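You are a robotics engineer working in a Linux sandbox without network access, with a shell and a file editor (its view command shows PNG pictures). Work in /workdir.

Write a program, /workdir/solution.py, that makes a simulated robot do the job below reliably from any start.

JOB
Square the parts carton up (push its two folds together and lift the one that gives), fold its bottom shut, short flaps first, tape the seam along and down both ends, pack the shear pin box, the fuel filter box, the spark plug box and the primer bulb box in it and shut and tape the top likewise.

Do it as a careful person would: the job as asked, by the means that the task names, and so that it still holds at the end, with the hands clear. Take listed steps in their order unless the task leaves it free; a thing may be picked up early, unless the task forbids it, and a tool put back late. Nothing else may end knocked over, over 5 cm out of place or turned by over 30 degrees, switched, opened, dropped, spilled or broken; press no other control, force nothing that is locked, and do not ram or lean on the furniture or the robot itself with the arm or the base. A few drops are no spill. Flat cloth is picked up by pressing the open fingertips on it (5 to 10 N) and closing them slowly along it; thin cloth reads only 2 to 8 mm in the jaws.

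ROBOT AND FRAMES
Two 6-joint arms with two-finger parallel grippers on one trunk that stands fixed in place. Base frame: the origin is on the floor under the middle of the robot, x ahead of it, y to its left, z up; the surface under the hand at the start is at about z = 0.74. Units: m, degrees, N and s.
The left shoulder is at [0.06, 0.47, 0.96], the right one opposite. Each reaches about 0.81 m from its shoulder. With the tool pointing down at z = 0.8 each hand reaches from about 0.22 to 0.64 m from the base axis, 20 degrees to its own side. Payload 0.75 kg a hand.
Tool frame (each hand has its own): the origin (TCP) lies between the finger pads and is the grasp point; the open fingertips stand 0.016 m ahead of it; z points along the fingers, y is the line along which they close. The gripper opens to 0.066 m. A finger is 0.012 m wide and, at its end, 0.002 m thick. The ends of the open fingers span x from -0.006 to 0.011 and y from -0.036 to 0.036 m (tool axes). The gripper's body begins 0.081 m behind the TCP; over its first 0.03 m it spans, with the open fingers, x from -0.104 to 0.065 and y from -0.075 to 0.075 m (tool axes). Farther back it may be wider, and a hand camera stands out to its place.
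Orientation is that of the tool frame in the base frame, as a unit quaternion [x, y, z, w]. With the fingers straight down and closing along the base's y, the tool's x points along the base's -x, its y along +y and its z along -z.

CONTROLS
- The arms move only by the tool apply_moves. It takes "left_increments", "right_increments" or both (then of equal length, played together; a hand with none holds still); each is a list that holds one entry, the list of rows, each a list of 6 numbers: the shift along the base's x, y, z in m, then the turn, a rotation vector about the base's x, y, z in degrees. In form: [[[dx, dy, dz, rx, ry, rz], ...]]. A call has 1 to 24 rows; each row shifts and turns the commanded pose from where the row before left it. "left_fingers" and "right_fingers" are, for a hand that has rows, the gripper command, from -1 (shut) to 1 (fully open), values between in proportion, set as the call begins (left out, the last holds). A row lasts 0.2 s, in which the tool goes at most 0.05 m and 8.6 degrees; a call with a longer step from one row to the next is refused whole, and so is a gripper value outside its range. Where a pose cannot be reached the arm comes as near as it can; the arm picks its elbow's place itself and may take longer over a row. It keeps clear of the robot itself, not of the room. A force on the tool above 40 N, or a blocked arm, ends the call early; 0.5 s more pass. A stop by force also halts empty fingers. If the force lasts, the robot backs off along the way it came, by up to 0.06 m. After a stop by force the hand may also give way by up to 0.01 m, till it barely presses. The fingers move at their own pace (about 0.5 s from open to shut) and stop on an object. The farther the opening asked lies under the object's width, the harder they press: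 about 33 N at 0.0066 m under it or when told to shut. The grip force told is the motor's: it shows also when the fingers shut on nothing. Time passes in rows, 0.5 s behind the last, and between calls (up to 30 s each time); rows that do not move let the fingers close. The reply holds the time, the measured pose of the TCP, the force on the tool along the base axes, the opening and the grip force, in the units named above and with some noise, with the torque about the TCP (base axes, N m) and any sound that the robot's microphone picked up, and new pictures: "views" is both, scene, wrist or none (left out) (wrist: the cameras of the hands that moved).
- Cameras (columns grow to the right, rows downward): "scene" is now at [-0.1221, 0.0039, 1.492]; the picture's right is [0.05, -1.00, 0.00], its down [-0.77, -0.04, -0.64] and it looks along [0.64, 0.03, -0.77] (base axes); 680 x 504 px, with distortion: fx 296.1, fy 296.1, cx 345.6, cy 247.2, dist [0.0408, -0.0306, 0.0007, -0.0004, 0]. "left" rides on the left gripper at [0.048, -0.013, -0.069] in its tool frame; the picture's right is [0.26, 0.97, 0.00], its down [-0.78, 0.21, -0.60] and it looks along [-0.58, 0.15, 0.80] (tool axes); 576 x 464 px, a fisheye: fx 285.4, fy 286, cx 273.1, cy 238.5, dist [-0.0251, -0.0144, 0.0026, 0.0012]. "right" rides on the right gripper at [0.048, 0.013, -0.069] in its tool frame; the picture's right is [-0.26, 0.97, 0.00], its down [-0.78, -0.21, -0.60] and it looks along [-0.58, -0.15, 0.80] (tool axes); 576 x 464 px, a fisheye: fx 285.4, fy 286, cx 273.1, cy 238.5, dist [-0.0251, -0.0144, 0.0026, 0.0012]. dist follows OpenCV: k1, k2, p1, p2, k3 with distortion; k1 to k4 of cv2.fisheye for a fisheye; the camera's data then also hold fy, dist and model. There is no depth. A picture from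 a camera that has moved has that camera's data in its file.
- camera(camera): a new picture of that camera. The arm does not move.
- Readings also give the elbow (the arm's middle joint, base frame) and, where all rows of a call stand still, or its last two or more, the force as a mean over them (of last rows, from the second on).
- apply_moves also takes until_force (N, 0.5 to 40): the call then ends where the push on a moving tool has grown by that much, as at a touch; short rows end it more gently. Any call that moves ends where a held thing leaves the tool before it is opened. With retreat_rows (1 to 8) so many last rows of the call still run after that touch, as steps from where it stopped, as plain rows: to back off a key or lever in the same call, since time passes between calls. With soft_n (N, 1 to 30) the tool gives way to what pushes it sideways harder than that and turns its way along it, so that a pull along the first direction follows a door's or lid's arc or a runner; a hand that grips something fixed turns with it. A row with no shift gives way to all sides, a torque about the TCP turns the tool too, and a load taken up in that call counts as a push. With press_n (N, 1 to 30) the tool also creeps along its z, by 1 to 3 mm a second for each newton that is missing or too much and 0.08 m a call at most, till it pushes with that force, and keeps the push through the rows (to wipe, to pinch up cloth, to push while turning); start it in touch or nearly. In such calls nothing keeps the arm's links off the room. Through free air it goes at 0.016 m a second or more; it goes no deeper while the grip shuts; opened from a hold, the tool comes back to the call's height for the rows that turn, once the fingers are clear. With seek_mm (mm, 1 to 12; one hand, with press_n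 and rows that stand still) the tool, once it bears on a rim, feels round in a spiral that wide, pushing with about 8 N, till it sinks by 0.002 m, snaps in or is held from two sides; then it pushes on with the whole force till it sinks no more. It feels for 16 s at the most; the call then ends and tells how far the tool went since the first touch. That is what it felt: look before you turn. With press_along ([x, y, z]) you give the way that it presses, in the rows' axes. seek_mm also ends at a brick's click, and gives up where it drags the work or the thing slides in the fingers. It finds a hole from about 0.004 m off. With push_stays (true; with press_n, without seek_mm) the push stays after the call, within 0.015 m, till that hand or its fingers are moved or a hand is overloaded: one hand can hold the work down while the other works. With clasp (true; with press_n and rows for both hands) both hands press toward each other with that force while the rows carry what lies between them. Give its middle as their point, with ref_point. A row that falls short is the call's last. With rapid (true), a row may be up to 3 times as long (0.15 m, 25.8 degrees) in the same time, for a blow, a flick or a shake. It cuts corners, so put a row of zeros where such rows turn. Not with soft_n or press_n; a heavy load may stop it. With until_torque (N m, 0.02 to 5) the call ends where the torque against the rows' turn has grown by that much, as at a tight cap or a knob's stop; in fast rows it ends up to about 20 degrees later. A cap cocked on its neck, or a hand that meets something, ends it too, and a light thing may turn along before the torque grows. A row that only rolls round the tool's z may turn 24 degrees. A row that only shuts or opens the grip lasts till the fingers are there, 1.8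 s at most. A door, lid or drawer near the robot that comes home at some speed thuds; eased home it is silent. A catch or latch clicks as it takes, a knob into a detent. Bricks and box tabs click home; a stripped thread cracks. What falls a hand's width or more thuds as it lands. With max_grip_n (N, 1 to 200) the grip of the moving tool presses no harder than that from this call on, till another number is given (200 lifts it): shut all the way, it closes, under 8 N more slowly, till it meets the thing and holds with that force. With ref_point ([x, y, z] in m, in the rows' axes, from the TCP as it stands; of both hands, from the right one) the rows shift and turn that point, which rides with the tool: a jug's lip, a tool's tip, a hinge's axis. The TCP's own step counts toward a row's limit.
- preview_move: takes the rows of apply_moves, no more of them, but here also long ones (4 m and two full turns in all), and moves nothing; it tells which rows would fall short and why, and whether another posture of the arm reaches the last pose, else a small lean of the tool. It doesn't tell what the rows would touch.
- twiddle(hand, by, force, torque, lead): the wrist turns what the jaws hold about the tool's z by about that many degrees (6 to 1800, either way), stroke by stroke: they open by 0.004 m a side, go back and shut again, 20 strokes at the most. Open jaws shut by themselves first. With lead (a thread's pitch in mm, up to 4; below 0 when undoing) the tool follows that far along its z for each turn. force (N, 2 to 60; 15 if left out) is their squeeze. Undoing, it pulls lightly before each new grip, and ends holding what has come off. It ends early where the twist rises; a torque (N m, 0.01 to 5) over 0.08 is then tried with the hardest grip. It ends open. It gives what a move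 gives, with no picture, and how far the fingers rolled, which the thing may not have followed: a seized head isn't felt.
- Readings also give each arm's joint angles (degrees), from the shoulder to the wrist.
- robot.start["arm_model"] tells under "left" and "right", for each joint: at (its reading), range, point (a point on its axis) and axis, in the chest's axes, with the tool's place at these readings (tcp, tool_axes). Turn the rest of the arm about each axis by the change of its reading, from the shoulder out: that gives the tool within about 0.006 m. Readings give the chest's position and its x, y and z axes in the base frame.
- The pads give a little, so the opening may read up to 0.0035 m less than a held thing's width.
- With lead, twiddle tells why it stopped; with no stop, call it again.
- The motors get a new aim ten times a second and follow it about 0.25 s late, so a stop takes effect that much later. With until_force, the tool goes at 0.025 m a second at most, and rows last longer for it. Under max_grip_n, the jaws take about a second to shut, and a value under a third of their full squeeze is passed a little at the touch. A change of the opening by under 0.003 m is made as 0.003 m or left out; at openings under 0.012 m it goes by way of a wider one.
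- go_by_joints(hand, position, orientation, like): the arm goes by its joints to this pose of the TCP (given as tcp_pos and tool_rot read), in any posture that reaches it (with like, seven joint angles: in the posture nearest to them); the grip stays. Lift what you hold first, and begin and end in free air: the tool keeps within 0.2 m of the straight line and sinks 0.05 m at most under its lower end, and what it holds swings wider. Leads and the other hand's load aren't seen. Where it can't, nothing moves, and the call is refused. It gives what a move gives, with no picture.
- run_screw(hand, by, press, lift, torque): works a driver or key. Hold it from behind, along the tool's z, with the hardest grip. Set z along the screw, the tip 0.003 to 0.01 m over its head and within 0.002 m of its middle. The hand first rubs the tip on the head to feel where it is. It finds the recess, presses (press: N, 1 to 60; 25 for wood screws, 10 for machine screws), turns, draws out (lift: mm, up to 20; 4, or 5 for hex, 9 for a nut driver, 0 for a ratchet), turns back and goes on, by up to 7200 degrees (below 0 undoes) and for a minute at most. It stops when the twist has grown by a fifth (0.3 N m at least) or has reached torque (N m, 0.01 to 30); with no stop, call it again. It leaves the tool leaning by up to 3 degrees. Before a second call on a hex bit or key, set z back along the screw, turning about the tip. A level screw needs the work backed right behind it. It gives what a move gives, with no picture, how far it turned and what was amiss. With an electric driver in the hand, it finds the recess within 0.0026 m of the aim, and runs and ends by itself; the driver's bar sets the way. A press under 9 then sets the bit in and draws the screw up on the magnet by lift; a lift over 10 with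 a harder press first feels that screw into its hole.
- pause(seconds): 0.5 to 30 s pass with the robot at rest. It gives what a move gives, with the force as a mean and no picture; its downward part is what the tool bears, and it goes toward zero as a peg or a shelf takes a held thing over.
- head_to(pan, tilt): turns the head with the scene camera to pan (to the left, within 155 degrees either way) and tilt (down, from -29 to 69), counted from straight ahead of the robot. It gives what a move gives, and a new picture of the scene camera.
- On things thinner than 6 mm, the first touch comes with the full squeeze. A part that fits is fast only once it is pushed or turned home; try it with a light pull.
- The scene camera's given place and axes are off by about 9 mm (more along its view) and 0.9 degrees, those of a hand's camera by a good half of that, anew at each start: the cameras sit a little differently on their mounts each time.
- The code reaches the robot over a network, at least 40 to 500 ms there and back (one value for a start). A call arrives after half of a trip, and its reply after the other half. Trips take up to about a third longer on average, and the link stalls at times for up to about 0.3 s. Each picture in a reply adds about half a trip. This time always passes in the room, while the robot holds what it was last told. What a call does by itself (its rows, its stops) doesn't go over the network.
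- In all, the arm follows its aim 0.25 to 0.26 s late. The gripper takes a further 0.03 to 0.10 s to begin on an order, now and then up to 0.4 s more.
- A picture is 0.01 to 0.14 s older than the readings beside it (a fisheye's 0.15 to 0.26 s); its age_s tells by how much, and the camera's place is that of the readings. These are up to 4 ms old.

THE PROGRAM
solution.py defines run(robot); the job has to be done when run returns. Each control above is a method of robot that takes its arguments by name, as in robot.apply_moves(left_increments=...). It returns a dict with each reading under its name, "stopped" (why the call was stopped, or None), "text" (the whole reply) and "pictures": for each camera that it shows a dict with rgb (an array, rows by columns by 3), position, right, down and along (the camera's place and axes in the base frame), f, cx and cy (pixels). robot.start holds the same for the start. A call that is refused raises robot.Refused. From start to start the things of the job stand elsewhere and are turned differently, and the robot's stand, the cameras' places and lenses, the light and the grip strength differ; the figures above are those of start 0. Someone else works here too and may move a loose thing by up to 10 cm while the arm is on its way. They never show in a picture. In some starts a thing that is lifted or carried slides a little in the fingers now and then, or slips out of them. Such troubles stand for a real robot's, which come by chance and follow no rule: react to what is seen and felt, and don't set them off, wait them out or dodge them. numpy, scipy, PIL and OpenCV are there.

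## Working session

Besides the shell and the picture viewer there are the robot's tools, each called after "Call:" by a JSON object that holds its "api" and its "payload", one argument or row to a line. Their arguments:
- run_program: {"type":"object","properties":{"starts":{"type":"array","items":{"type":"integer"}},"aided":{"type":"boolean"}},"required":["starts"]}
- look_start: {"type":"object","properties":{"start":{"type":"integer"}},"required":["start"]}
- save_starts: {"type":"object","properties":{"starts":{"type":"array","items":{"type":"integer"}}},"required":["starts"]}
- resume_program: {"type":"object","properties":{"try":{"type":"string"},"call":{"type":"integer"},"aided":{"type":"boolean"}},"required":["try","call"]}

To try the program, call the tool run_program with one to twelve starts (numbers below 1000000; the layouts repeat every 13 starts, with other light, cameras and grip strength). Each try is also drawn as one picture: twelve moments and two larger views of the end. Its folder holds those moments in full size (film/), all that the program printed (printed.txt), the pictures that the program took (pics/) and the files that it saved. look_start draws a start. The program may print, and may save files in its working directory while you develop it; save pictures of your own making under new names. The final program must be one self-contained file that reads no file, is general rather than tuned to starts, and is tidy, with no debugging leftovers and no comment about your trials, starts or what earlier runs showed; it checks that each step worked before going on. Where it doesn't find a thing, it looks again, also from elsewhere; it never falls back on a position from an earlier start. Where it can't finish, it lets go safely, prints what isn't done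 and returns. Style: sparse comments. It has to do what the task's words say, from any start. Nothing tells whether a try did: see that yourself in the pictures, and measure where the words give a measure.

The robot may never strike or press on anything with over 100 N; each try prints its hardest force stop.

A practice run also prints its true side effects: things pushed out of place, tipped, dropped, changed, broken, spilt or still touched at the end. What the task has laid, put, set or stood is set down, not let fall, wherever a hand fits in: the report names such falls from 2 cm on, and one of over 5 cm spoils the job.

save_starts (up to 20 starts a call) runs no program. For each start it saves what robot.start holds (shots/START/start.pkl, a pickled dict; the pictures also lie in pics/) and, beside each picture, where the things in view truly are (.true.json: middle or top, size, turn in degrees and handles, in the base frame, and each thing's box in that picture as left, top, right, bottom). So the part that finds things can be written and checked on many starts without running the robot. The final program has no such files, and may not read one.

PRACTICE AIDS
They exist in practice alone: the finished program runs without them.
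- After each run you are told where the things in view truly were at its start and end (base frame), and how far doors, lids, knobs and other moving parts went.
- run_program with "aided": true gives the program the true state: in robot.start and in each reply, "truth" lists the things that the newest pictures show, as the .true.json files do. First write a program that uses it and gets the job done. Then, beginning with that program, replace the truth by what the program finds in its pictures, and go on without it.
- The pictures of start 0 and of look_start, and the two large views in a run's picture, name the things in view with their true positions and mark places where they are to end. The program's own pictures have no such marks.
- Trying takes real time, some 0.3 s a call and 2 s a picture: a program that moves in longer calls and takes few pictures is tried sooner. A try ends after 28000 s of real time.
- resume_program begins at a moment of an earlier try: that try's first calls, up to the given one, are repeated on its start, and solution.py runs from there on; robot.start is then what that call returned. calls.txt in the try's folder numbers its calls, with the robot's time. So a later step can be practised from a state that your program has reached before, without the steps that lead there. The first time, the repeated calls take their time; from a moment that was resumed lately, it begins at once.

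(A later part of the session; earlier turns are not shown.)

```bash
cd /workdir && sed -n 520,960p solution.py
```

```text
    c: np.ndarray
    R: np.ndarray
    half: np.ndarray

    @property
    def yaw(self):
        return heading(self.R[:, 0])

    @property
    def upright(self):
        return self.half[2] > self.half[:2].min() + .005

    def corners(self):
        return self.c + CORNERS * self.half @ self.R.T

    def turned(self, angle):
        return replace(self, R=rot(Z, angle) @ self.R)

    def tipped(self, angle):
        """Rolled about its first axis, and still on the level that it stood on."""
        R = self.R @ rot(X, angle)
        return Block(self.c + (np.abs(R[2]) @ self.half - self.half[2]) * Z, R, self.half)

    def quarters(self):
        """The same block, with its first axis pointing to each of its four sides."""
        return [Block(self.c, rot(Z, 90 * k) @ self.R, self.half[[k % 2, 1 - k % 2, 2]]) for k in range(4)]

    def near(self, other, within, angle):
        return norm(self.c - other.c) < within and abs(wrap(self.yaw - other.yaw)) < angle

    def distance(self, points):
        d = np.abs((points - self.c) @ self.R) - self.half
        return norm(np.maximum(d, 0)) + np.minimum(d.max(-1), 0)


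@dataclass
class Gun(Block):
    """Its place is that of the gun lying on its side plate, or, if it is flipped, of one with the same handle."""
    flipped: bool = False


@dataclass
class Carton:
    """The tube of four walls: lying on a long wall, standing on its flaps, or sitting on its shut bottom."""
    stance: str
    table: float
    x: float
    y: float
    yaw: float
    alpha: float = 90
    short: float = 0
    left: float = 0
    right: float = 0

    @property
    def c(self):
        rise = {'lying': .004 + .07 * sind(self.alpha), 'standing': .119, 'sitting': .05}[self.stance]
        return vec(self.x, self.y, self.table + rise)

    @property
    def R(self):
        """Along the long walls, across them, and along the tube toward the end that is worked on."""
        return rot(Z, self.yaw) @ rot(X, 90 * (self.stance == 'lying'))

    @property
    def top(self):
        return self.c + HIGH * Z

    def near(self, place, within=.015, angle=6):
        return norm(self.c[:2] - place[:2]) < within and abs(wrap(self.yaw - place[2])) < angle

    def panels(self):
        b = vec(cosd(self.alpha), sind(self.alpha), 0)
        across, below = vec(b[1], -b[0], 0), 90 * (self.stance == 'sitting')
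        out = []
        for mid, half, inward, hinge, angle in ((LONG * X, WIDE * b, -across, HIGH - .004, self.short),
                                                (-LONG * X, WIDE * b, across, HIGH - .004, self.short),
                                                (WIDE * b, LONG * X, -Y, HIGH, self.left),
                                                (-WIDE * b, LONG * X, Y, HIGH, self.right)):
            ends = np.array([half, -half])
            out.append(mid + np.r_[ends + hinge * Z, ends[::-1] - hinge * Z])
            for s, bend in ((1, angle), (-1, below)):
                root = mid + .95 * ends + s * hinge * Z
                out.append(np.r_[root, root[::-1] + FLAP * (s * cosd(bend) * Z + sind(bend) * inward)])
        return self.c + np.array(out) @ self.R.T

    def bounds(self):
        local = self.panels().reshape(-1, 3) @ self.R
        return Block(self.R @ (local.max(0) + local.min(0)) / 2, self.R, np.ptp(local, axis=0) / 2)


def flat_carton(x, y, yaw, z):
    return [Block(vec(x, y, z + .004), rot(Z, yaw), vec(.171, .117, .004)).corners()]


def lying_gun(x, y, yaw, z, flipped=False):
    return [vec(x, y, z + .029) + part @ rot(Z, yaw).T for part in (RED_WHEN_FLIPPED if flipped else GUN_PARTS)]


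def ring(r, n=14):
    return r * np.array([[cosd(a), sind(a), 0] for a in np.arange(n) * 360 / n])


ROLL, ROLLER, HANDLE = vec(.037, .0105, 0), vec(.141, -.05, 0), vec(-.0936, -.018, 0)
GUN_PARTS = [ROLL + np.r_[ring(.052) - .024 * Z, ring(.052) + .024 * Z], HANDLE + CORNERS * (.06, .0115, .013)]
RED_WHEN_FLIPPED = [vec(.037, -.0465, .022) - ring(.036)[:8], GUN_PARTS[1]]


# ---------------------------------------------------------------- vision

# direction in the plane of log(red / green) and log(green / blue), its spread, and the least saturation
HUES = {'card': (57, 15, .18), 'tape': (59, 12, .68), 'green': (143, 25, .3), 'yellow': (79, 11, .65),
        'blue': (228, 28, .22), 'red': (16, 21, .5), 'gun': (34, 38, .5)}


def colours(rgb, table):
    """Hue, saturation and brightness, measured against the table's colour."""
    level = np.log((rgb.astype(np.float32) + 8) / (np.float32(table) + 8))
    u, v = level[..., 0] - level[..., 1], level[..., 1] - level[..., 2]
    return np.degrees(np.arctan2(v, u)), np.hypot(u, v), np.exp(level.max(-1))


def evidence(rgb, table, kind):
    """From -1 to 1: whether each pixel has this kind of colour. Dark and glaring pixels tell nothing."""
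    hue, strength, light = colours(rgb, table)
    if kind == 'table':
        return np.clip(np.minimum((.1 - strength) / .03, (.2 - np.abs(np.log(light))) / .05), -1, 1)
    centre, spread, least = HUES[kind]
    w = np.clip(np.minimum((spread - np.abs(wrap(hue - centre))) / 4, (strength / least - 1) / .3), -1, 1)
    telling = strength < 1.5 * least if kind == 'card' else (light < 1.4) | (strength > least)
    return w * np.where(w > 0, light > .42, (light > .62) & telling)


class Sight:
    """A picture straightened around a point, with each pixel's evidence for one kind of colour."""
    SIZE = 280

    def __init__(self, view, centre, radius, kind, scene):
        self.p, self.R = view.p, frame(centre - view.p, view.R[:, 0])
        self.k = self.SIZE / 2 / min(radius / norm(centre - view.p), 1.3)
        g = (np.arange(self.SIZE) - self.SIZE / 2) / self.k
        rays = np.dstack([*np.meshgrid(g, g), np.ones((self.SIZE,) * 2)]) @ self.R.T
        rgb, clear = scene.sample(view, self.p + rays)
        self.w = (evidence(rgb, scene.colour[view.hand], kind) * clear).astype(np.float32)
        if kind in ('card', 'gun'):
            self.w *= scene.backs(self.p, rays, kind) | (self.w < 0)

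    def mask(self, solids):
        mask = np.zeros(self.w.shape, np.uint8)
        for corners in solids:
            c = (corners - self.p) @ self.R
            u = (c[:, :2] / np.maximum(c[:, 2:], .02) * self.k + self.SIZE / 2) * 16
            cv2.fillConvexPoly(mask, cv2.convexHull(u.astype(np.int32)), 1, cv2.LINE_8, 4)
        return mask

    def score(self, solids):
        mask = self.mask(solids)
        return cv2.mean(self.w, mask)[0] * cv2.countNonZero(mask)


def fit(sights, shape, guesses, scale, start=None):
    """Parameters for which the outlines of shape(*parameters) best cover the evidence."""
    def cost(t):
        solids = shape(*t * scale)
        return -sum(s.score(solids) for s in sights)

    def descend(t, size, rounds):
        simplex = t + size * np.r_[np.zeros((1, len(t))), np.eye(len(t))]
        return minimize(cost, t, method='Nelder-Mead',
                        options=dict(initial_simplex=simplex, xatol=.02, fatol=2, maxfev=rounds * len(t))).x

    scale = np.array(scale, float)
    best = min((descend(np.array(g) / scale, 1, 25) for g in guesses), key=cost)
    for size in (-1, .4, -.2):
        best = descend(best, size, 50)
    return best * scale


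def agreement(sights, solids):
    """Share of the evidence in and just round the outlines that they explain, and how much of them is seen."""
    hit = miss = seen = area = 0
    for s in sights:
        mask = s.mask(solids) > 0
        rim = (cv2.dilate(mask.astype(np.uint8), np.ones((25, 25))) > 0) & ~mask
        hit += np.maximum(s.w[mask], 0).sum()
        miss += np.maximum(-s.w[mask], 0).sum() + np.maximum(s.w[rim], 0).sum()
        seen = max(seen, np.abs(s.w[mask]).sum() / (mask.sum() + 1))
    return hit / (hit + miss + 1), seen


class Scene:
    """What the hand cameras have found on the table."""
    carton = gun = handled = None
    CELL = .004
    GRID = np.dstack([*np.meshgrid(np.arange(.1, 1.2, CELL), np.arange(-1, 1, CELL), indexing='ij')])

    def __init__(self, views, points):
        self.z, self.boxes = .745, {}
        self.clear = {h: cv2.erode(clear_pixels([v for v in views if v.hand == h]).astype(np.uint8), np.ones((7, 7)))
                      for h in HANDS}
        self.find_leaflet(points)
        self.find_table(views)

    def solids(self):
        return [self.table, self.leaflet, self.carton.bounds(), *self.loose()]

    def loose(self, but=None):
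        """The gun and the boxes, without the one that is being handled."""
        things = [(name, box) for name, box in self.boxes.items()]
        if self.gun:
            things += [('tape gun', Block(self.gun.c + self.gun.R @ c, self.gun.R, half))
                       for c, half in ((HANDLE, vec(.062, .013, .016)), (.07 * X, vec(.085, .063, .029)))]
        return [block for name, block in things if name not in (self.handled, but)]

    def sample(self, view, points):
        u = view.project(points).astype(np.float32)
        return cv2.remap(view.rgb, u, None, cv2.INTER_LINEAR), cv2.remap(self.clear[view.hand], u, None, cv2.INTER_NEAREST)

    def evidence(self, view, points, kind):
        rgb, clear = self.sample(view, points)
        return evidence(rgb, self.colour[view.hand], kind) * clear

    def level(self, height):
        return np.dstack([self.GRID, np.full(self.GRID.shape[:2], self.z + height)])

    def plan(self, views, kind, height):
        """Mean evidence for a colour on a level over the table, as a map."""
        w = np.array([self.evidence(v, self.level(height), kind) for v in views])
        return w.sum(0) / (np.abs(w).sum(0) + .3)

    def blobs(self, mask, width):
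        """Centre, size and heading of the patches that are this wide, largest first."""
        n = int(width / self.CELL) | 1
        mask = cv2.morphologyEx(mask.astype(np.uint8), cv2.MORPH_OPEN, cv2.getStructuringElement(cv2.MORPH_ELLIPSE, (n, n)))
        found = []
        for outline in sorted(cv2.findContours(mask, cv2.RETR_EXTERNAL, cv2.CHAIN_APPROX_SIMPLE)[0],
                              key=cv2.contourArea, reverse=True):
            c, size, angle = cv2.minAreaRect(self.GRID[outline[:, 0, 1], outline[:, 0, 0]].astype(np.float32))
            found.append((vec(*c), vec(max(size), min(size)), angle + 90 * (size[0] < size[1])))
        return found

    def inland(self, points):
        """How far inside the table's edge."""
        return (self.table.half - np.abs((points - self.table.c) @ self.table.R))[..., :2].min(-1)

    def off_flat(self, points):
        """How far beside the carton; under zero is on it while it lies flat."""
        if self.carton.alpha:
            return np.maximum(self.carton.bounds().distance(points), 0)
        return Block(self.carton.c, rot(Z, self.carton.yaw), vec(.171, .117, 1)).distance(points)

    def resting(self, x, y, yaw, half):
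        return Block(vec(x, y, self.z + half[2] + .008 * (self.off_flat(vec(x, y, self.z)) < 0)), rot(Z, yaw), half)

    def behind_leaflet(self, eye, rays):
        sheet = self.leaflet
        far = (sheet.c - eye) @ sheet.R[:, 0] / (rays @ sheet.R[:, 0] + 1e-12)
        return (far > 0) & (sheet.distance(eye + rays * far[..., None]) < .012)

    def backs(self, eye, rays, kind):
        """Which rays have the bare table behind them, not something of a like colour."""
        def on_level(height):
            return eye + rays * ((self.z + height - eye[2]) / np.minimum(rays[..., 2:], -1e-3))

        plain = (self.inland(on_level(0)) > .008) & ~self.behind_leaflet(eye, rays)
        if self.gun and kind != 'gun':
            plain &= norm(on_level(.025) - self.gun.c - self.gun.R @ vec(.06, 0, 0)) > .105
        return plain

    def sights(self, views, centre, radius, kind, most=6):
        sights = [Sight(v, centre, radius, kind, self) for v in views
                  if unit(centre - v.p) @ v.R[:, 2] > .45]
        return sorted(sights, key=lambda s: -np.abs(s.w[70:210, 70:210]).mean() * s.R[2, 2] ** 2 / (.2 + norm(centre - s.p)))[:most]

    def find_table(self, views):
        points, sheet = self.level(0)[::3, ::3], self.leaflet
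        near = (sheet.distance(points) < .25) & ((points - sheet.c) @ sheet.R[:, 0] < 0)
        self.colour = {}
        for h in HANDS:
            seen = [self.sample(v, points) for v in views if v.hand == h]
            rgb = np.concatenate([rgb[(clear > 0) & near] for rgb, clear in seen])
            rgb = rgb[rgb.max(1) < 1.4 * rgb.min(1)]
            colour = max(rgb[::len(rgb) // 60], key=lambda c: evidence(rgb[::4], c, 'table').sum())
            for _ in range(3):
                colour = np.median(rgb[evidence(rgb, colour, 'table') > 0], 0)
            self.colour[h] = colour
        cells, w = self.GRID[::2, ::2].reshape(-1, 2), self.plan(views, 'table', 0)[::2, ::2].ravel() + .2

        def cost(t):
            inside = TABLE_HALF[:2] - np.abs((cells - t[:2]) @ rot(Z, t[2] * 100)[:2, :2])
            return -w @ np.clip(inside.min(1) / .016 + .5, 0, 1)

        t = min((minimize(cost, np.r_[sheet.c[:2], (sheet.yaw + k) / 100], method='Powell',
                          options=dict(xtol=1e-3, direc=.03 * np.eye(3))) for k in (-15, 15)), key=lambda r: r.fun).x
        self.table = Block(vec(*t[:2], self.z - TABLE_HALF[2]), rot(Z, t[2] * 100), TABLE_HALF)

    def find_leaflet(self, points):
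        """The printed sheet that leans back by 30 degrees behind the work."""
        p = points[(norm(points[:, :2]) < 1.2) & (np.abs(points[:, 2] - self.z - .14) < .12)]

        def on_sheet(yaw):
            R = rot(Z, yaw) @ rot(Y, 30)
            local = (p - self.z * Z) @ R
            for axis, width in ((0, .012), (1, .42)):
                within = np.abs(local[:, axis] - local[:, axis, None] - width / 2) <= width / 2
                local = local[within[within.sum(1).argmax()]]
            return local, R

        local, R = max(map(on_sheet, range(-120, 120)), key=lambda found: len(found[0]))
        if len(local) < 30:
            raise Failed('the leaflet is not found')
        depth = np.median(local[:, 0])
        centre = vec(depth, (local[:, 1].min() + local[:, 1].max()) / 2, .153 + depth * np.tan(np.radians(30)))
        self.leaflet = Block(self.z * Z + R @ centre, R, vec(.003, .213, .153))

    def open_table(self):
        points = self.level(0)
        local = (points - self.leaflet.c) @ self.leaflet.R
        return (self.inland(points) > -.02) & ((local[..., 0] < -.005) | (np.abs(local[..., 1]) > .23))

    def find_flat(self, views):
        """The flat carton, its yaw pointing to the fold that lifts, and the table's height under it."""
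        for c, size, yaw in self.blobs((self.plan(views, 'card', .01) > 0) & self.open_table(), .08):
            sights = self.sights(views, vec(*c, self.z), .28, 'card', 8)
            x, y, yaw, z = fit(sights, flat_carton, [(*c, yaw, self.z)], (.01, .01, 3, .005))
            share, seen = agreement(sights, flat_carton(x, y, yaw, z))
            if share < .85 or seen < .4:
                continue
            e, n, _ = rot(Z, yaw).T
            across = np.r_[-.11:-.055:.004, .055:.11:.004]
            points = vec(x, y, z + .008) + np.r_[-.06:.0601:.001][:, None, None] * e + across[:, None] * n
            shades = [rgb.mean((1, 2)) for rgb, clear in (self.sample(v, points) for v in views) if clear.all()]
            shade = sum(s / np.median(s) for s in shades)
            slot_ahead = shade[80:100].min() < shade[20:40].min()
            return Carton('lying', z, x, y, wrap(yaw + 180 * slot_ahead), alpha=0)

    def fit_carton(self, views, guess, *free):
        """The carton near a guess, with some angles left free, and how well it explains the pictures."""
        names = ('x', 'y', 'yaw', *dict.fromkeys(free))

        def carton(*values):
            return replace(guess, **{k: np.clip(v, *RANGES.get(k, (-999, 999))) for k, v in zip(names, values)})

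        def shape(*values):
            if guess.alpha == 0 and not free:
                return flat_carton(*values, self.z)
            return carton(*values).panels()

        sights = self.sights(views, guess.c, .3, 'card')
        values = fit(sights, shape, [[getattr(guess, k) for k in names]], (.012, .012, 6, 12, 12, 12, 12)[:len(names)])
        share, seen = agreement(sights, shape(*values))
        return carton(*values), share * (seen > .3)

    def redness(self, views, gun, points):
        return max(self.evidence(v, gun.c + points[None] @ gun.R.T, 'red').mean() for v in views)

    def fit_gun(self, views, guess, flipped=False):
        """The gun near a guess, if the outline fits and the handle is red."""
        sights = self.sights(views, vec(*guess[:2], self.z + .03), .24, 'red' if flipped else 'gun')
        x, y, yaw = fit(sights, lambda *t: lying_gun(*t, self.z, flipped), [guess], (.01, .01, 4))
        share, seen = agreement(sights, lying_gun(x, y, yaw, self.z, flipped))
        gun = Gun(vec(x, y, self.z + .029), rot(Z, yaw), vec(.154, .063, .029), flipped)
        handle = self.redness(views, gun, HANDLE + np.arange(-.05, .05, .004)[:, None] * X)
        return gun if share > .7 and seen > .3 and handle > .2 else None

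    def find_gun(self, views):
        """The gun shows its whole red hub, or, if it is flipped, what the side plate leaves of it."""
        def about_roll(x, y, yaw):
            return (*(vec(x, y, 0) - rot(Z, yaw) @ ROLL)[:2], yaw)

        hub, rest_of_hub = ROLL + ring(.018) + .024 * Z, RED_WHEN_FLIPPED[0].mean(0) + ring(.008)
        spots = [c for c, _, _ in self.blobs((self.plan(views, 'gun', .04) > 0) & self.open_table(), .06)]
        for c in sorted(spots, key=lambda c: norm(c - self.gun.c[:2]) if self.gun else 0):
            sights = self.sights(views, vec(*c, self.z + .03), .24, 'gun')
            c = fit(sights, lambda x, y: lying_gun(*about_roll(x, y, 0), self.z)[:1], [c], (.02, .02))
            gun = self.fit_gun(views, max((about_roll(*c, yaw) for yaw in range(-180, 180, 5)),
                                          key=lambda g: sum(s.score(lying_gun(*g, self.z)) for s in sights)))
            if gun and self.redness(views, gun, hub) > -.2:
                return gun
        for c, size, yaw in self.blobs((self.plan(views, 'red', .035) > 0) & self.open_table(), .016):
            for head in (yaw, yaw + 180) if self.gun and size[0] > .09 else ():
                gun = self.fit_gun(views, (*(vec(*c, 0) - rot(Z, head) @ HANDLE)[:2], head), True)
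                if gun and self.redness(views, gun, hub) < -.2 and self.redness(views, gun, rest_of_hub) > .2:
                    return gun

    def find_box(self, name, views):
        kind, size = BOXES[name]
        mask = cv2.morphologyEx((self.plan(views, kind, .022) > 0).astype(np.uint8), cv2.MORPH_CLOSE, np.ones((3, 3))) & self.open_table()
        if self.gun:
            mask &= np.minimum(norm(self.level(.029) - self.gun.c - self.gun.R @ ROLL) - .055,
                               Block(self.gun.c + self.gun.R @ HANDLE, self.gun.R, vec(.07, .022, 1)).distance(self.level(0))) > 0
        found = []
        for c, extent, yaw in self.blobs(mask, .012)[:3]:
            sights = self.sights(views, vec(*c, self.z + .015), .085, kind, 4)
            for order, doubt in (((0, 1, 2), 0), ((0, 2, 1), .08), ((1, 2, 0), .12)):
                half = np.array(size)[list(order)] / 2
                box = self.resting(*fit(sights, lambda *t: [self.resting(*t, half).corners()],
                                        [(*c, yaw + k) for k in (0, 60, 120)], (.006, .006, 15)), half)
                share, seen = agreement(sights, [box.corners()])
                strayed = name in self.boxes and norm(box.c - self.boxes[name].c) > .15
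                found.append((share * (seen > .3) - doubt - .15 * strayed, box))
        share, box = max(found, key=lambda f: f[0], default=(0, None))
        return box if share > .6 else None

    def tape_on(self, views, start, along, normal, length):
        """For every 2 mm of a line on the carton, whether it is redder than the card to its sides."""
        across = np.array([-.047, 0, .047])[:, None] + np.r_[-.008:.009:.002]
        points = start + np.arange(0, length, .002)[:, None, None] * along + across.reshape(-1, 1) * np.cross(along, normal)
        found = np.zeros(len(points), bool)
        for view in views:
            if unit(view.p - points.mean((0, 1))) @ normal > .3:
                rgb, clear = self.sample(view, points)
                red = np.where(clear, np.log(cv2.blur(rgb, (1, 3)) + 8.) @ (1, -1, 0), np.nan)
                left, middle, right = red.reshape(-1, *across.shape).mean(2).T
                found |= middle - np.fmax(left, right) > .04
        return found

    def is_packed(self, name, views, box):
        """Whether a good part of a box's top shows within the carton's walls; yellow may be burnt out to white."""
        kind, points = BOXES[name][0], self.level(box.c[2] + box.half[2] - self.z)
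        points = points[Block(self.carton.c, self.carton.R, vec(LONG - .01, WIDE - .006, 1)).distance(points) < 0][None]
        shown = np.zeros(points.shape[:2], bool)
        for view in views:
            shown |= self.evidence(view, points, kind) > 0
            shown |= (kind == 'yellow') & (self.sample(view, points)[0][..., :2].min(-1) > 225)
        return shown.sum() * self.CELL ** 2 > box.half[0] * box.half[1]

    def find_held(self, name, view, box):
        """A box between the fingers, which may have slid along them."""
        def block(x, z):
            return replace(box, c=box.c + view.tool[1] @ vec(x, 0, z))

        sights = [Sight(view, box.c, .075, BOXES[name][0], self)]
        x, z = fit(sights, lambda *t: [block(*t).corners()], [(0, 0)], (.005, .004))
        return block(x, z) if abs(z) < .016 and agreement(sights, [block(x, z).corners()])[0] > .6 else None


# ---------------------------------------------------------------- room for the arms

TIP, EDGE = vec(0, 0, .016), vec(-.006, 0, .016)
OPEN, HOVER, HOME = {h: 1 for h in HANDS}, .08, vec(29, -20, 111, 0, 79, 0)
```

```bash
cd /workdir && sed -n 960,1330p solution.py
```

```text
OPEN, HOVER, HOME = {h: 1 for h in HANDS}, .08, vec(29, -20, 111, 0, 79, 0)
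PLATFORM = Block(vec(-.1, 0, .7), np.eye(3), vec(.284, .62, .136))
FINGERS = np.array([(0, s * y, z, r) for s in (-1, 1) for y, z, r in
                    ((.034, .011, .005), (.04, -.015, .013), (.044, -.048, .024))])
GRIPPER = np.array([(x, y, -.086, .014) for x in (-.016, .01) for y in (-.06, 0, .06)]
                   + [(.05, 0, -.08, .018), (-.09, 0, -.118, .034), (0, 0, -.14, .04), (0, 0, -.2, .045)])
GRIP, HANDLE_END = vec(-.058, -.018, 0), HANDLE - .044 * X
GUN = np.array([(*ROLL + p, .03) for p in ring(.026, 6)] + [(*ROLLER + w * Z, .018) for w in (-.012, .012)]
               + [(*HANDLE + u * X, .016) for u in (-.046, -.02, .006, .032)])


def placed(balls, p, R):
    return np.c_[p + balls[:, :3] @ R.T, balls[:, 3]]


def gaps(block, balls):
    return block.distance(balls[..., :3]) - balls[..., 3]


def short_of(least, value):
    return np.maximum(1 - np.asarray(value) / least, 0)


def touch(point, R, tip=TIP, force=FREE[:3]):
    """The tool pose that has this spot of the fingers at a point and pushes with a force."""
    return point - R @ tip, R, wrench(force, R @ tip)


def solve(hand, first, *later):
    """Joint angles for a pose; the wrist is bent the other way round only if that suits the later poses far better."""
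    def room(q):
        least = margin(q)
        for p, R, *_ in later:
            q = inverse(hand, p, R, q)
            least = min(least, margin(q))
        return least

    q = inverse(hand, *first[:2])
    if q is not None and later and min(room(wrap(other_wrist(q))), 25) > room(q) + 8:
        q = wrap(other_wrist(q))
    if margin(q) < 0:
        raise Failed(f'the {hand} hand does not reach {np.round(first[0], 3)}')
    return q


def opening(width):
    return min(width / .033 - 1, 1)


class Hands(Robot):
    """The arms in the scene, with what they hold."""
    scene = None

    def __init__(self, robot):
        super().__init__(robot)
        self.held, self.put_back = {h: GUN[:0] for h in HANDS}, {}

    def body(self, hand, q):
        p, R, _, at = chain(hand, q[:6])
        forearm = np.c_[at[3] + np.outer((.2, .4, .6, .8), at[2] - at[3]), [.035] * 4]
        return np.r_[placed(np.r_[FINGERS, self.held[hand], GRIPPER], p, R), forearm]

    def both(self, pose, values, **extra):
        self.follow({h: [pose(h, v) for v in values] for h in HANDS}, **extra)

    def spot(self, hand, tip):
        p, R = self.pose(hand)
        return p + R @ tip

    def clearance(self, tracks):
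        """The room between the arms at every stop of the tracks, and then that to each thing."""
        n = len(next(iter(tracks.values())))
        bodies = {h: np.array([self.body(h, q) for q in tracks[h]] if h in tracks else [self.body(h, self.arm[h].q)] * n)
                  for h in HANDS}
        left, right = bodies['left'][:, :, None], bodies['right'][:, None]
        room = [(norm(left[..., :3] - right[..., :3]) - left[..., 3] - right[..., 3]).min((1, 2))]
        return room + [gaps(block, bodies[h]).min(1) for h in tracks for block in [PLATFORM, *self.scene.solids()]]

    def crowding(self, tracks):
        return (short_of(.035, self.clearance(tracks)) ** 2).sum()

    def angles(self, hand, to):
        return solve(hand, to) if isinstance(to, tuple) else to

    def go_home(self, *hands):
        self.travel({h: HOME for h in hands}, hold=0)

    def route(self, goal):
        """The tracks to these joint angles that keep best clear."""
        now, home = {h: self.arm[h].q for h in goal}, {h: HOME for h in goal}

        def raised(stop):
            return {h: q - vec(0, 14, 0, 0, 0, 0) for h, q in stop.items()}

        def tracks(stops):
            legs = [self.between(a, b) for a, b in zip([now] + stops, stops)]
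            return {h: np.concatenate([leg[h] for leg in legs]) for h in goal}

        detours = [[], [raised(goal)], [raised(now), raised(goal)], [raised(now), home, raised(goal)]]
        return min((tracks(stops + [goal]) for stops in detours),
                   key=lambda t: self.crowding(t) + .01 * sum(map(len, t.values())))

    def travel(self, poses, **extra):
        """Through free air to poses or joint angles; an idle hand makes way."""
        goal = {h: self.angles(h, to) for h, to in poses.items()}
        idle = [h for h in HANDS if h not in goal and not self.arm[h].push.any() and not len(self.held[h])]
        if idle and self.clearance(self.route(goal))[0].min() < .05:
            self.play(self.route({h: HOME for h in idle}), hold=0)
        tracks = self.route(goal)
        bends = np.array([np.r_[self.arm[h].q[4], track[:, 4]] for h, track in tracks.items()])
        straight = np.flatnonzero((np.abs(bends[bends.min(1) * bends.max(1) < 0, 1:]) < 16).any(0))
        if len(straight):  # only a move by joints takes a wrist through its straight position
            first, last = straight[0], min(straight[-1] + 1, bends.shape[1] - 2)
            if first:
                self.play({h: track[:first] for h, track in tracks.items()}, hold=0)
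            for h, track in tracks.items():
                self.anchor(h, track[last])
            tracks = {h: track[last:] for h, track in tracks.items()}
        self.play(tracks, **extra)
        if any(self.joints(h)[4] * q[4] < -200 for h, q in goal.items()):
            raise Failed('a wrist is bent the wrong way')

    def viewpoint(self, hand, target, head, dip=50, far=.36):
        R = aim(head, 65 - dip)
        return target - far * aim(head, 90 - dip)[:, 2] - R @ vec(.048, 0, -.069), R

    def watch(self, target, hands=HANDS, dip=50, far=.36):
        """Pictures of a place, each hand looking from its own side."""
        poses = {}
        for h in hands:
            head = heading(target - shoulder(h))
            for lower, back in product(range(dip, 20, -8), (far, far + .08, far + .16)):
                q = inverse(h, *self.viewpoint(h, target, head - 12 * SIDE[h], lower, back))
                if margin(q) > 8 and q[2] > 30:
                    poses[h] = q
                    break
        if not poses:
            return []
        self.travel(poses, fingers={h: 1 for h in poses})
        return self.look(*poses)

    def face(self, target, normal):
        """A picture of a wall, from as nearly in front of it as a hand can get."""
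        options = []
        for h, aside, dip, far in product(HANDS, range(-80, 81, 10), range(20, 71, 10), (.18, .24)):
            q = inverse(h, *self.viewpoint(h, target, heading(-normal) + aside, dip, far))
            if margin(q) > 8 and q[2] > 30:
                room = min(gaps(block, self.body(h, q)).min() for block in [PLATFORM, *self.scene.solids()])
                options.append((min(cosd(aside) * cosd(dip), .75) + .002 * dip + .01 * (h == 'right') - (room < .03), h, q))
        _, h, q = max(options, key=lambda option: option[0])
        self.travel({other: q if other == h else HOME for other in HANDS}, fingers=OPEN)
        return self.look(h)


# ---------------------------------------------------------------- motions

def gun_frame(head, pitch):
    """The gun on edge, pointing along a heading and pitched up from level."""
    return rot(Z, head) @ rot(Y, -pitch) @ frame(Y, X)


# slanting along the handle, the pads hold the gun against twisting
GUN_GRIP = aim(0, 40, 180)


class Motions(Hands):
    """The single steps of the job. Each leaves in the scene what it expects to have done."""

    def expect(self, holds, complaint):
        if not holds:
            raise Failed(complaint)

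    def carton_is(self, **changes):
        self.scene.carton = replace(self.scene.carton, **changes)

    def holds_nothing(self, hand):
        self.held[hand], self.arm[hand].load = GUN[:0], Arm.load
        self.put_back.pop(hand, None)

    def pinch(self, *hands):
        self.play({h: [self.arm[h].q] for h in hands}, fingers={h: -1 for h in hands}, hold=4, max_grip_n=200)
        self.expect(all(.0008 < self.width(h) < .009 for h in hands), 'the fingers missed the flap')

    def let_go(self, *hands, to=.3):
        self.play({h: [self.arm[h].q] for h in hands}, fingers={h: to for h in hands}, hold=4, max_grip_n=200)

    def grasp(self, box, R):
        return touch(box.c + (box.half[2] - .014) * Z, R)[:2]

    def box_below(self, h, name):
        return self.scene.boxes[name]

    def take_box(self, h, name, box, R):
        """Returns the box as it lies in the tool's frame."""
        self.scene.boxes[name] = box
        p = self.grasp(box, R)[0]
        self.travel({h: (p + HOVER * Z, R)}, fingers={h: 1}, hold=0)
        self.scene.handled = name
        self.move(h, p + .035 * Z)
        seen = self.box_below(h, name)
        p, R = self.grasp(seen, seen.R @ box.R.T @ R)
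        self.move(h, p + .025 * Z, R, grip=opening(2 * seen.half[1] + .02))
        self.settle(h)
        self.move(h, p, step=.008)
        self.settle(h)
        self.move(h, grip=-1, max_grip_n=12, hold=10)
        self.expect(abs(self.width(h) - 2 * seen.half[1]) < .008, f'the fingers missed the {name}')
        p, R = self.pose(h)
        inhand = Block((seen.c - p) @ R * (1, 0, 1), R.T @ seen.R, seen.half)
        self.held[h] = np.c_[inhand.c + (inhand.corners() - inhand.c) * .7, [.006] * 8]
        self.shift(h, .06 * Z, hold=0)
        return inhand

    def holding(self, inhand, box):
        """The tool pose that brings a held box to this place."""
        R = box.R @ inhand.R.T
        return box.c - R @ inhand.c, R

    def put_box(self, h, name, inhand, box, above):
        p, R = self.holding(inhand, box)
        self.move(h, p + above * Z, R)
        self.settle(h)
        self.move(h, p + .002 * Z, step=.01)
        self.let_go(h, to=opening(self.width(h) + .014))
        self.holds_nothing(h)
        self.move(h, p + above * box.R[:, 2], hold=0)
        self.scene.boxes[name], self.scene.handled = box, None

    def slide(self, hands, x, y, yaw):
        """Drag the flat carton under the fingertips; it takes two hands to turn it."""
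        flat = self.scene.carton
        twist, way = wrap(yaw - flat.yaw), vec(x - flat.x, y - flat.y, 0)
        across = rot(Z, 90 - twist / 2)[:, 0]
        radius = min(vec(.14, .09) / (np.abs(across @ rot(Z, flat.yaw))[:2] + 1e-6)) * (len(hands) - 1)

        def pose(h, t, up=0, force=0):
            point = vec(flat.x, flat.y, flat.table + .011 + up) + t * way + rot(Z, t * twist) @ across * radius * SIDE[h]
            drag = unit(way + np.cross(Z, across) * np.radians(twist) * radius * SIDE[h]) * (0 < t < 1)
            return touch(point, aim(heading(point - shoulder(h)), 25, 150), EDGE, force * (.45 * drag - Z))

        self.travel({h: pose(h, 0, .06) for h in hands}, fingers={h: -1 for h in hands}, hold=0)
        self.follow({h: [pose(h, 0, .01)] for h in hands})
        self.settle(*hands)
        self.follow({h: [pose(h, t, 0, 7) for t in np.linspace(0, 1, 12)] for h in hands}, step=.012)
        self.follow({h: [pose(h, 1), pose(h, 1, .06)] for h in hands}, hold=0)
        self.carton_is(x=x, y=y, yaw=yaw)

    def square(self, above=.003, end=104):
        """Push the two folds together and lift the one that gives, with the left hand as a stop."""
        tube = self.scene.carton
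        c, e, fold = vec(tube.x, tube.y, 0), tube.R[:, 0], .1 + .07 * cosd(tube.alpha)
        hinge = c + (.2 - fold) * e
        tilt, rise = {'left': 45, 'right': 30}, {'left': .002, 'right': above}
        level = {h: tube.table + .012 * sind(tilt[h]) for h in HANDS}

        def beside(h, gap, up, force=0, lean=0):
            point = c - SIDE[h] * (fold + gap) * e + (level[h] + up) * Z
            return touch(point, aim(heading(SIDE[h] * e), tilt[h] + lean), EDGE, -force * Z)

        def arc(angle, radius=.128):
            point = hinge + (tube.table + .004) * Z + radius * (cosd(angle) * e + sind(angle) * Z)
            return touch(point, aim(heading(-e), tilt['right']), EDGE)

        self.travel({h: beside(h, .022, .07) for h in HANDS}, fingers=OPEN, hold=0)
        self.both(lambda h, up: beside(h, .022, up), [.008])
        self.settle(*HANDS)
        self.both(lambda h, force: beside(h, .022, -.002, force), [0, 5], step=.005, hold=3)
        level = {h: self.spot(h, EDGE)[2] for h in HANDS}
        if level['right'] < level['left'] - .0075:  # beyond the table's edge
            level['right'] = level['left'] - .003
        felt = np.mean([level[h] - .012 * sind(tilt[h]) for h in HANDS])
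        self.scene.z = np.clip(felt, tube.table - .004, tube.table + .005)
        self.both(lambda h, up: beside(h, .014, rise[h] + up), [.004, 0])
        self.settle(*HANDS, within=.0008)
        self.both(lambda h, gap: beside(h, gap, rise[h]), [.004, -.011 if tube.alpha < 8 else 0], step=.005)
        angles = np.r_[max(tube.alpha - 15, 5):end:5, end]
        self.follow({'right': [arc(a) for a in angles[angles < 60]]}, step=.005, hold=0)
        self.expect(norm(self.pose('right')[0] - self.goal('right')[0]) < .032, 'the fold does not give')
        self.move('left', *beside('left', -.005, .005, 0, 9), hold=0)
        self.follow({'right': [arc(a) for a in angles[angles >= 60]]}, step=.005, hold=15)
        for alpha in (end, 45):
            x, y = (hinge + (.07 * cosd(alpha) - .1) * e)[:2]
            self.carton_is(table=self.scene.z, x=x, y=y, alpha=alpha)
        self.follow({'right': [arc(a) for a in (92, 80, 68, 56, 44)] + [arc(36, .15), arc(36, .19), arc(48, .24)]},
                    step=.01, hold=0)
        self.follow({'left': [beside('left', .015, .012, 0, 9), beside('left', .04, .1)]}, hold=0)

    def stand(self, x, y, bend=40, slant=25):
        """Take the tube by the near flap of its upper wall and stand it on its far end."""
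        tube, h = self.scene.carton, 'right'
        e, n = tube.R[:, 0], tube.R[:, 2]
        root = .048 * n + (.002 + .07 * sind(tube.alpha)) * Z + .07 * cosd(tube.alpha) * e

        def pose(t, up=0):
            Q, flap = rot(-e, 90 * t), rot(-e, 90 * t + bend * (1 - t))
            centre = vec(tube.x + t * (x - tube.x), tube.y + t * (y - tube.y),
                         tube.table + up + .119 * sind(90 * t) + (tube.c[2] - tube.table) * cosd(90 * t))
            z = -flap @ (n * cosd(slant) + e * sind(slant))
            return centre + Q @ root + .047 * flap @ n, frame(z, np.cross(z, flap @ Z))

        p, R = pose(0, -.024)
        self.travel({h: (p + .04 * n + .08 * Z, R)}, fingers={h: 1}, hold=0)
        self.move(h, p + .04 * n)
        self.settle(h)
        self.move(h, p, step=.01)
        self.move(h, *pose(0), grip=-1, step=.005)
        self.pinch(h)
        self.follow({h: [pose(t, .003 + .024 * t * t) for t in np.linspace(.1, 1, 10)]}, step=.012, spin=4, hold=4)
        self.move(h, *pose(1), step=.004)
        self.let_go(h)
        self.shift(h, .06 * Z, hold=0)
        self.carton_is(stance='standing', x=x, y=y, alpha=tube.alpha - 6)

    def shear(self, x, y, yaw):
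        """Work the corner creases by the two long flaps till the tube stays square."""
        start = self.scene.carton

        def pose(h, t, alpha, up=0):
            a, m, _ = rot(Z, start.yaw + t * wrap(yaw - start.yaw)).T
            centre = start.top + t * vec(x - start.x, y - start.y, 0) + (FLAP - .012 + up) * Z
            wall = .07 * (cosd(alpha) * a + sind(alpha) * m) + .002 * m
            return centre + SIDE[h] * (wall - .045 * a), aim(heading(SIDE[h] * a), 40)

        self.travel({h: pose(h, 0, start.alpha, .06) for h in HANDS}, fingers={h: .5 for h in HANDS}, hold=0)
        self.both(lambda h, alpha: pose(h, 0, alpha), [start.alpha])
        self.settle(*HANDS)
        self.pinch(*HANDS)
        self.both(lambda h, alpha: pose(h, 1, alpha), [65, 80, 95, 110, 120, 130, 143], step=.01, hold=3)
        self.both(lambda h, alpha: pose(h, 1, alpha), [125, 110, 100, 90], step=.01)
        self.let_go(*HANDS)
        self.both(lambda h, up: pose(h, 1, 90, up), [.06], hold=0)
        self.carton_is(x=x, y=y, yaw=yaw, alpha=90)

    def fold_short(self, depth=.04, gap=.0185):
        """Each hand folds a short flap in with one finger and nips it toward its wall, so that it springs back level."""
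        carton = self.scene.carton
        a, m, _ = carton.R.T
        out = {h: -SIDE[h] * a for h in HANDS}
        if abs(a[1]) > .7:
            R = {h: aim(heading(-out[h]), 15, 90 * SIDE[h]) for h in HANDS}
            aside, come = 0, {h: .06 * Z + .01 * out[h] for h in HANDS}
        else:
            R = {h: rot(np.cross(Z, out[h]), t) @ aim(heading(-SIDE[h] * m), 34) for h, t in zip(HANDS, (12, -5))}
            aside, come = .02, {h: .03 * Z + .12 * SIDE[h] * m + .01 * out[h] for h in HANDS}
        hinge = {h: carton.top - .004 * Z + .1 * out[h] - SIDE[h] * aside * m for h in HANDS}
        inner = {h: -np.sign(R[h][:, 1] @ out[h]) * Y for h in HANDS}

        def pose(h, angle, off=0, by=0):
            along, face = cosd(angle) * Z - sind(angle) * out[h], cosd(angle) * out[h] + sind(angle) * Z
            return touch(hinge[h] + .044 * along + (.004 + off) * face + by, R[h], TIP + .033 * inner[h],
                         -face * np.clip(angle / 45, 0, 2))

        def astride(h):
            return touch(hinge[h] - depth * Z + (.003 - gap) * out[h], R[h], TIP + gap / 2 * inner[h])

        self.travel({h: pose(h, 0, .014, come[h]) for h in HANDS}, fingers=OPEN, hold=0)
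        self.both(lambda h, off: pose(h, 0, off), [.022, .014])
        self.settle(*HANDS)
        self.follow({h: [pose(h, t) for t in range(0, 121, 15)] + [astride(h)] for h in HANDS}, step=.008)
        self.settle(*HANDS, within=.002)
        with suppress(Stopped):  # a nip that barely touches counts as a lost hold
            self.let_go(*HANDS, to=opening(gap))
        self.play({h: [self.arm[h].q] for h in HANDS}, hold=22)  # the crease takes its set slowly
        self.let_go(*HANDS, to=1)
        self.both(pose, [120, 105, 90, 70], step=.008, hold=0)
        self.both(lambda h, up: pose(h, 70, 0, come[h] + up * Z), [.04], hold=0)
        self.carton_is(short=90)

    def turn_by_flap(self, x, y, yaw):
        """Lift the standing carton by a long flap and set it down elsewhere."""
        start, h = self.scene.carton, 'right'
```

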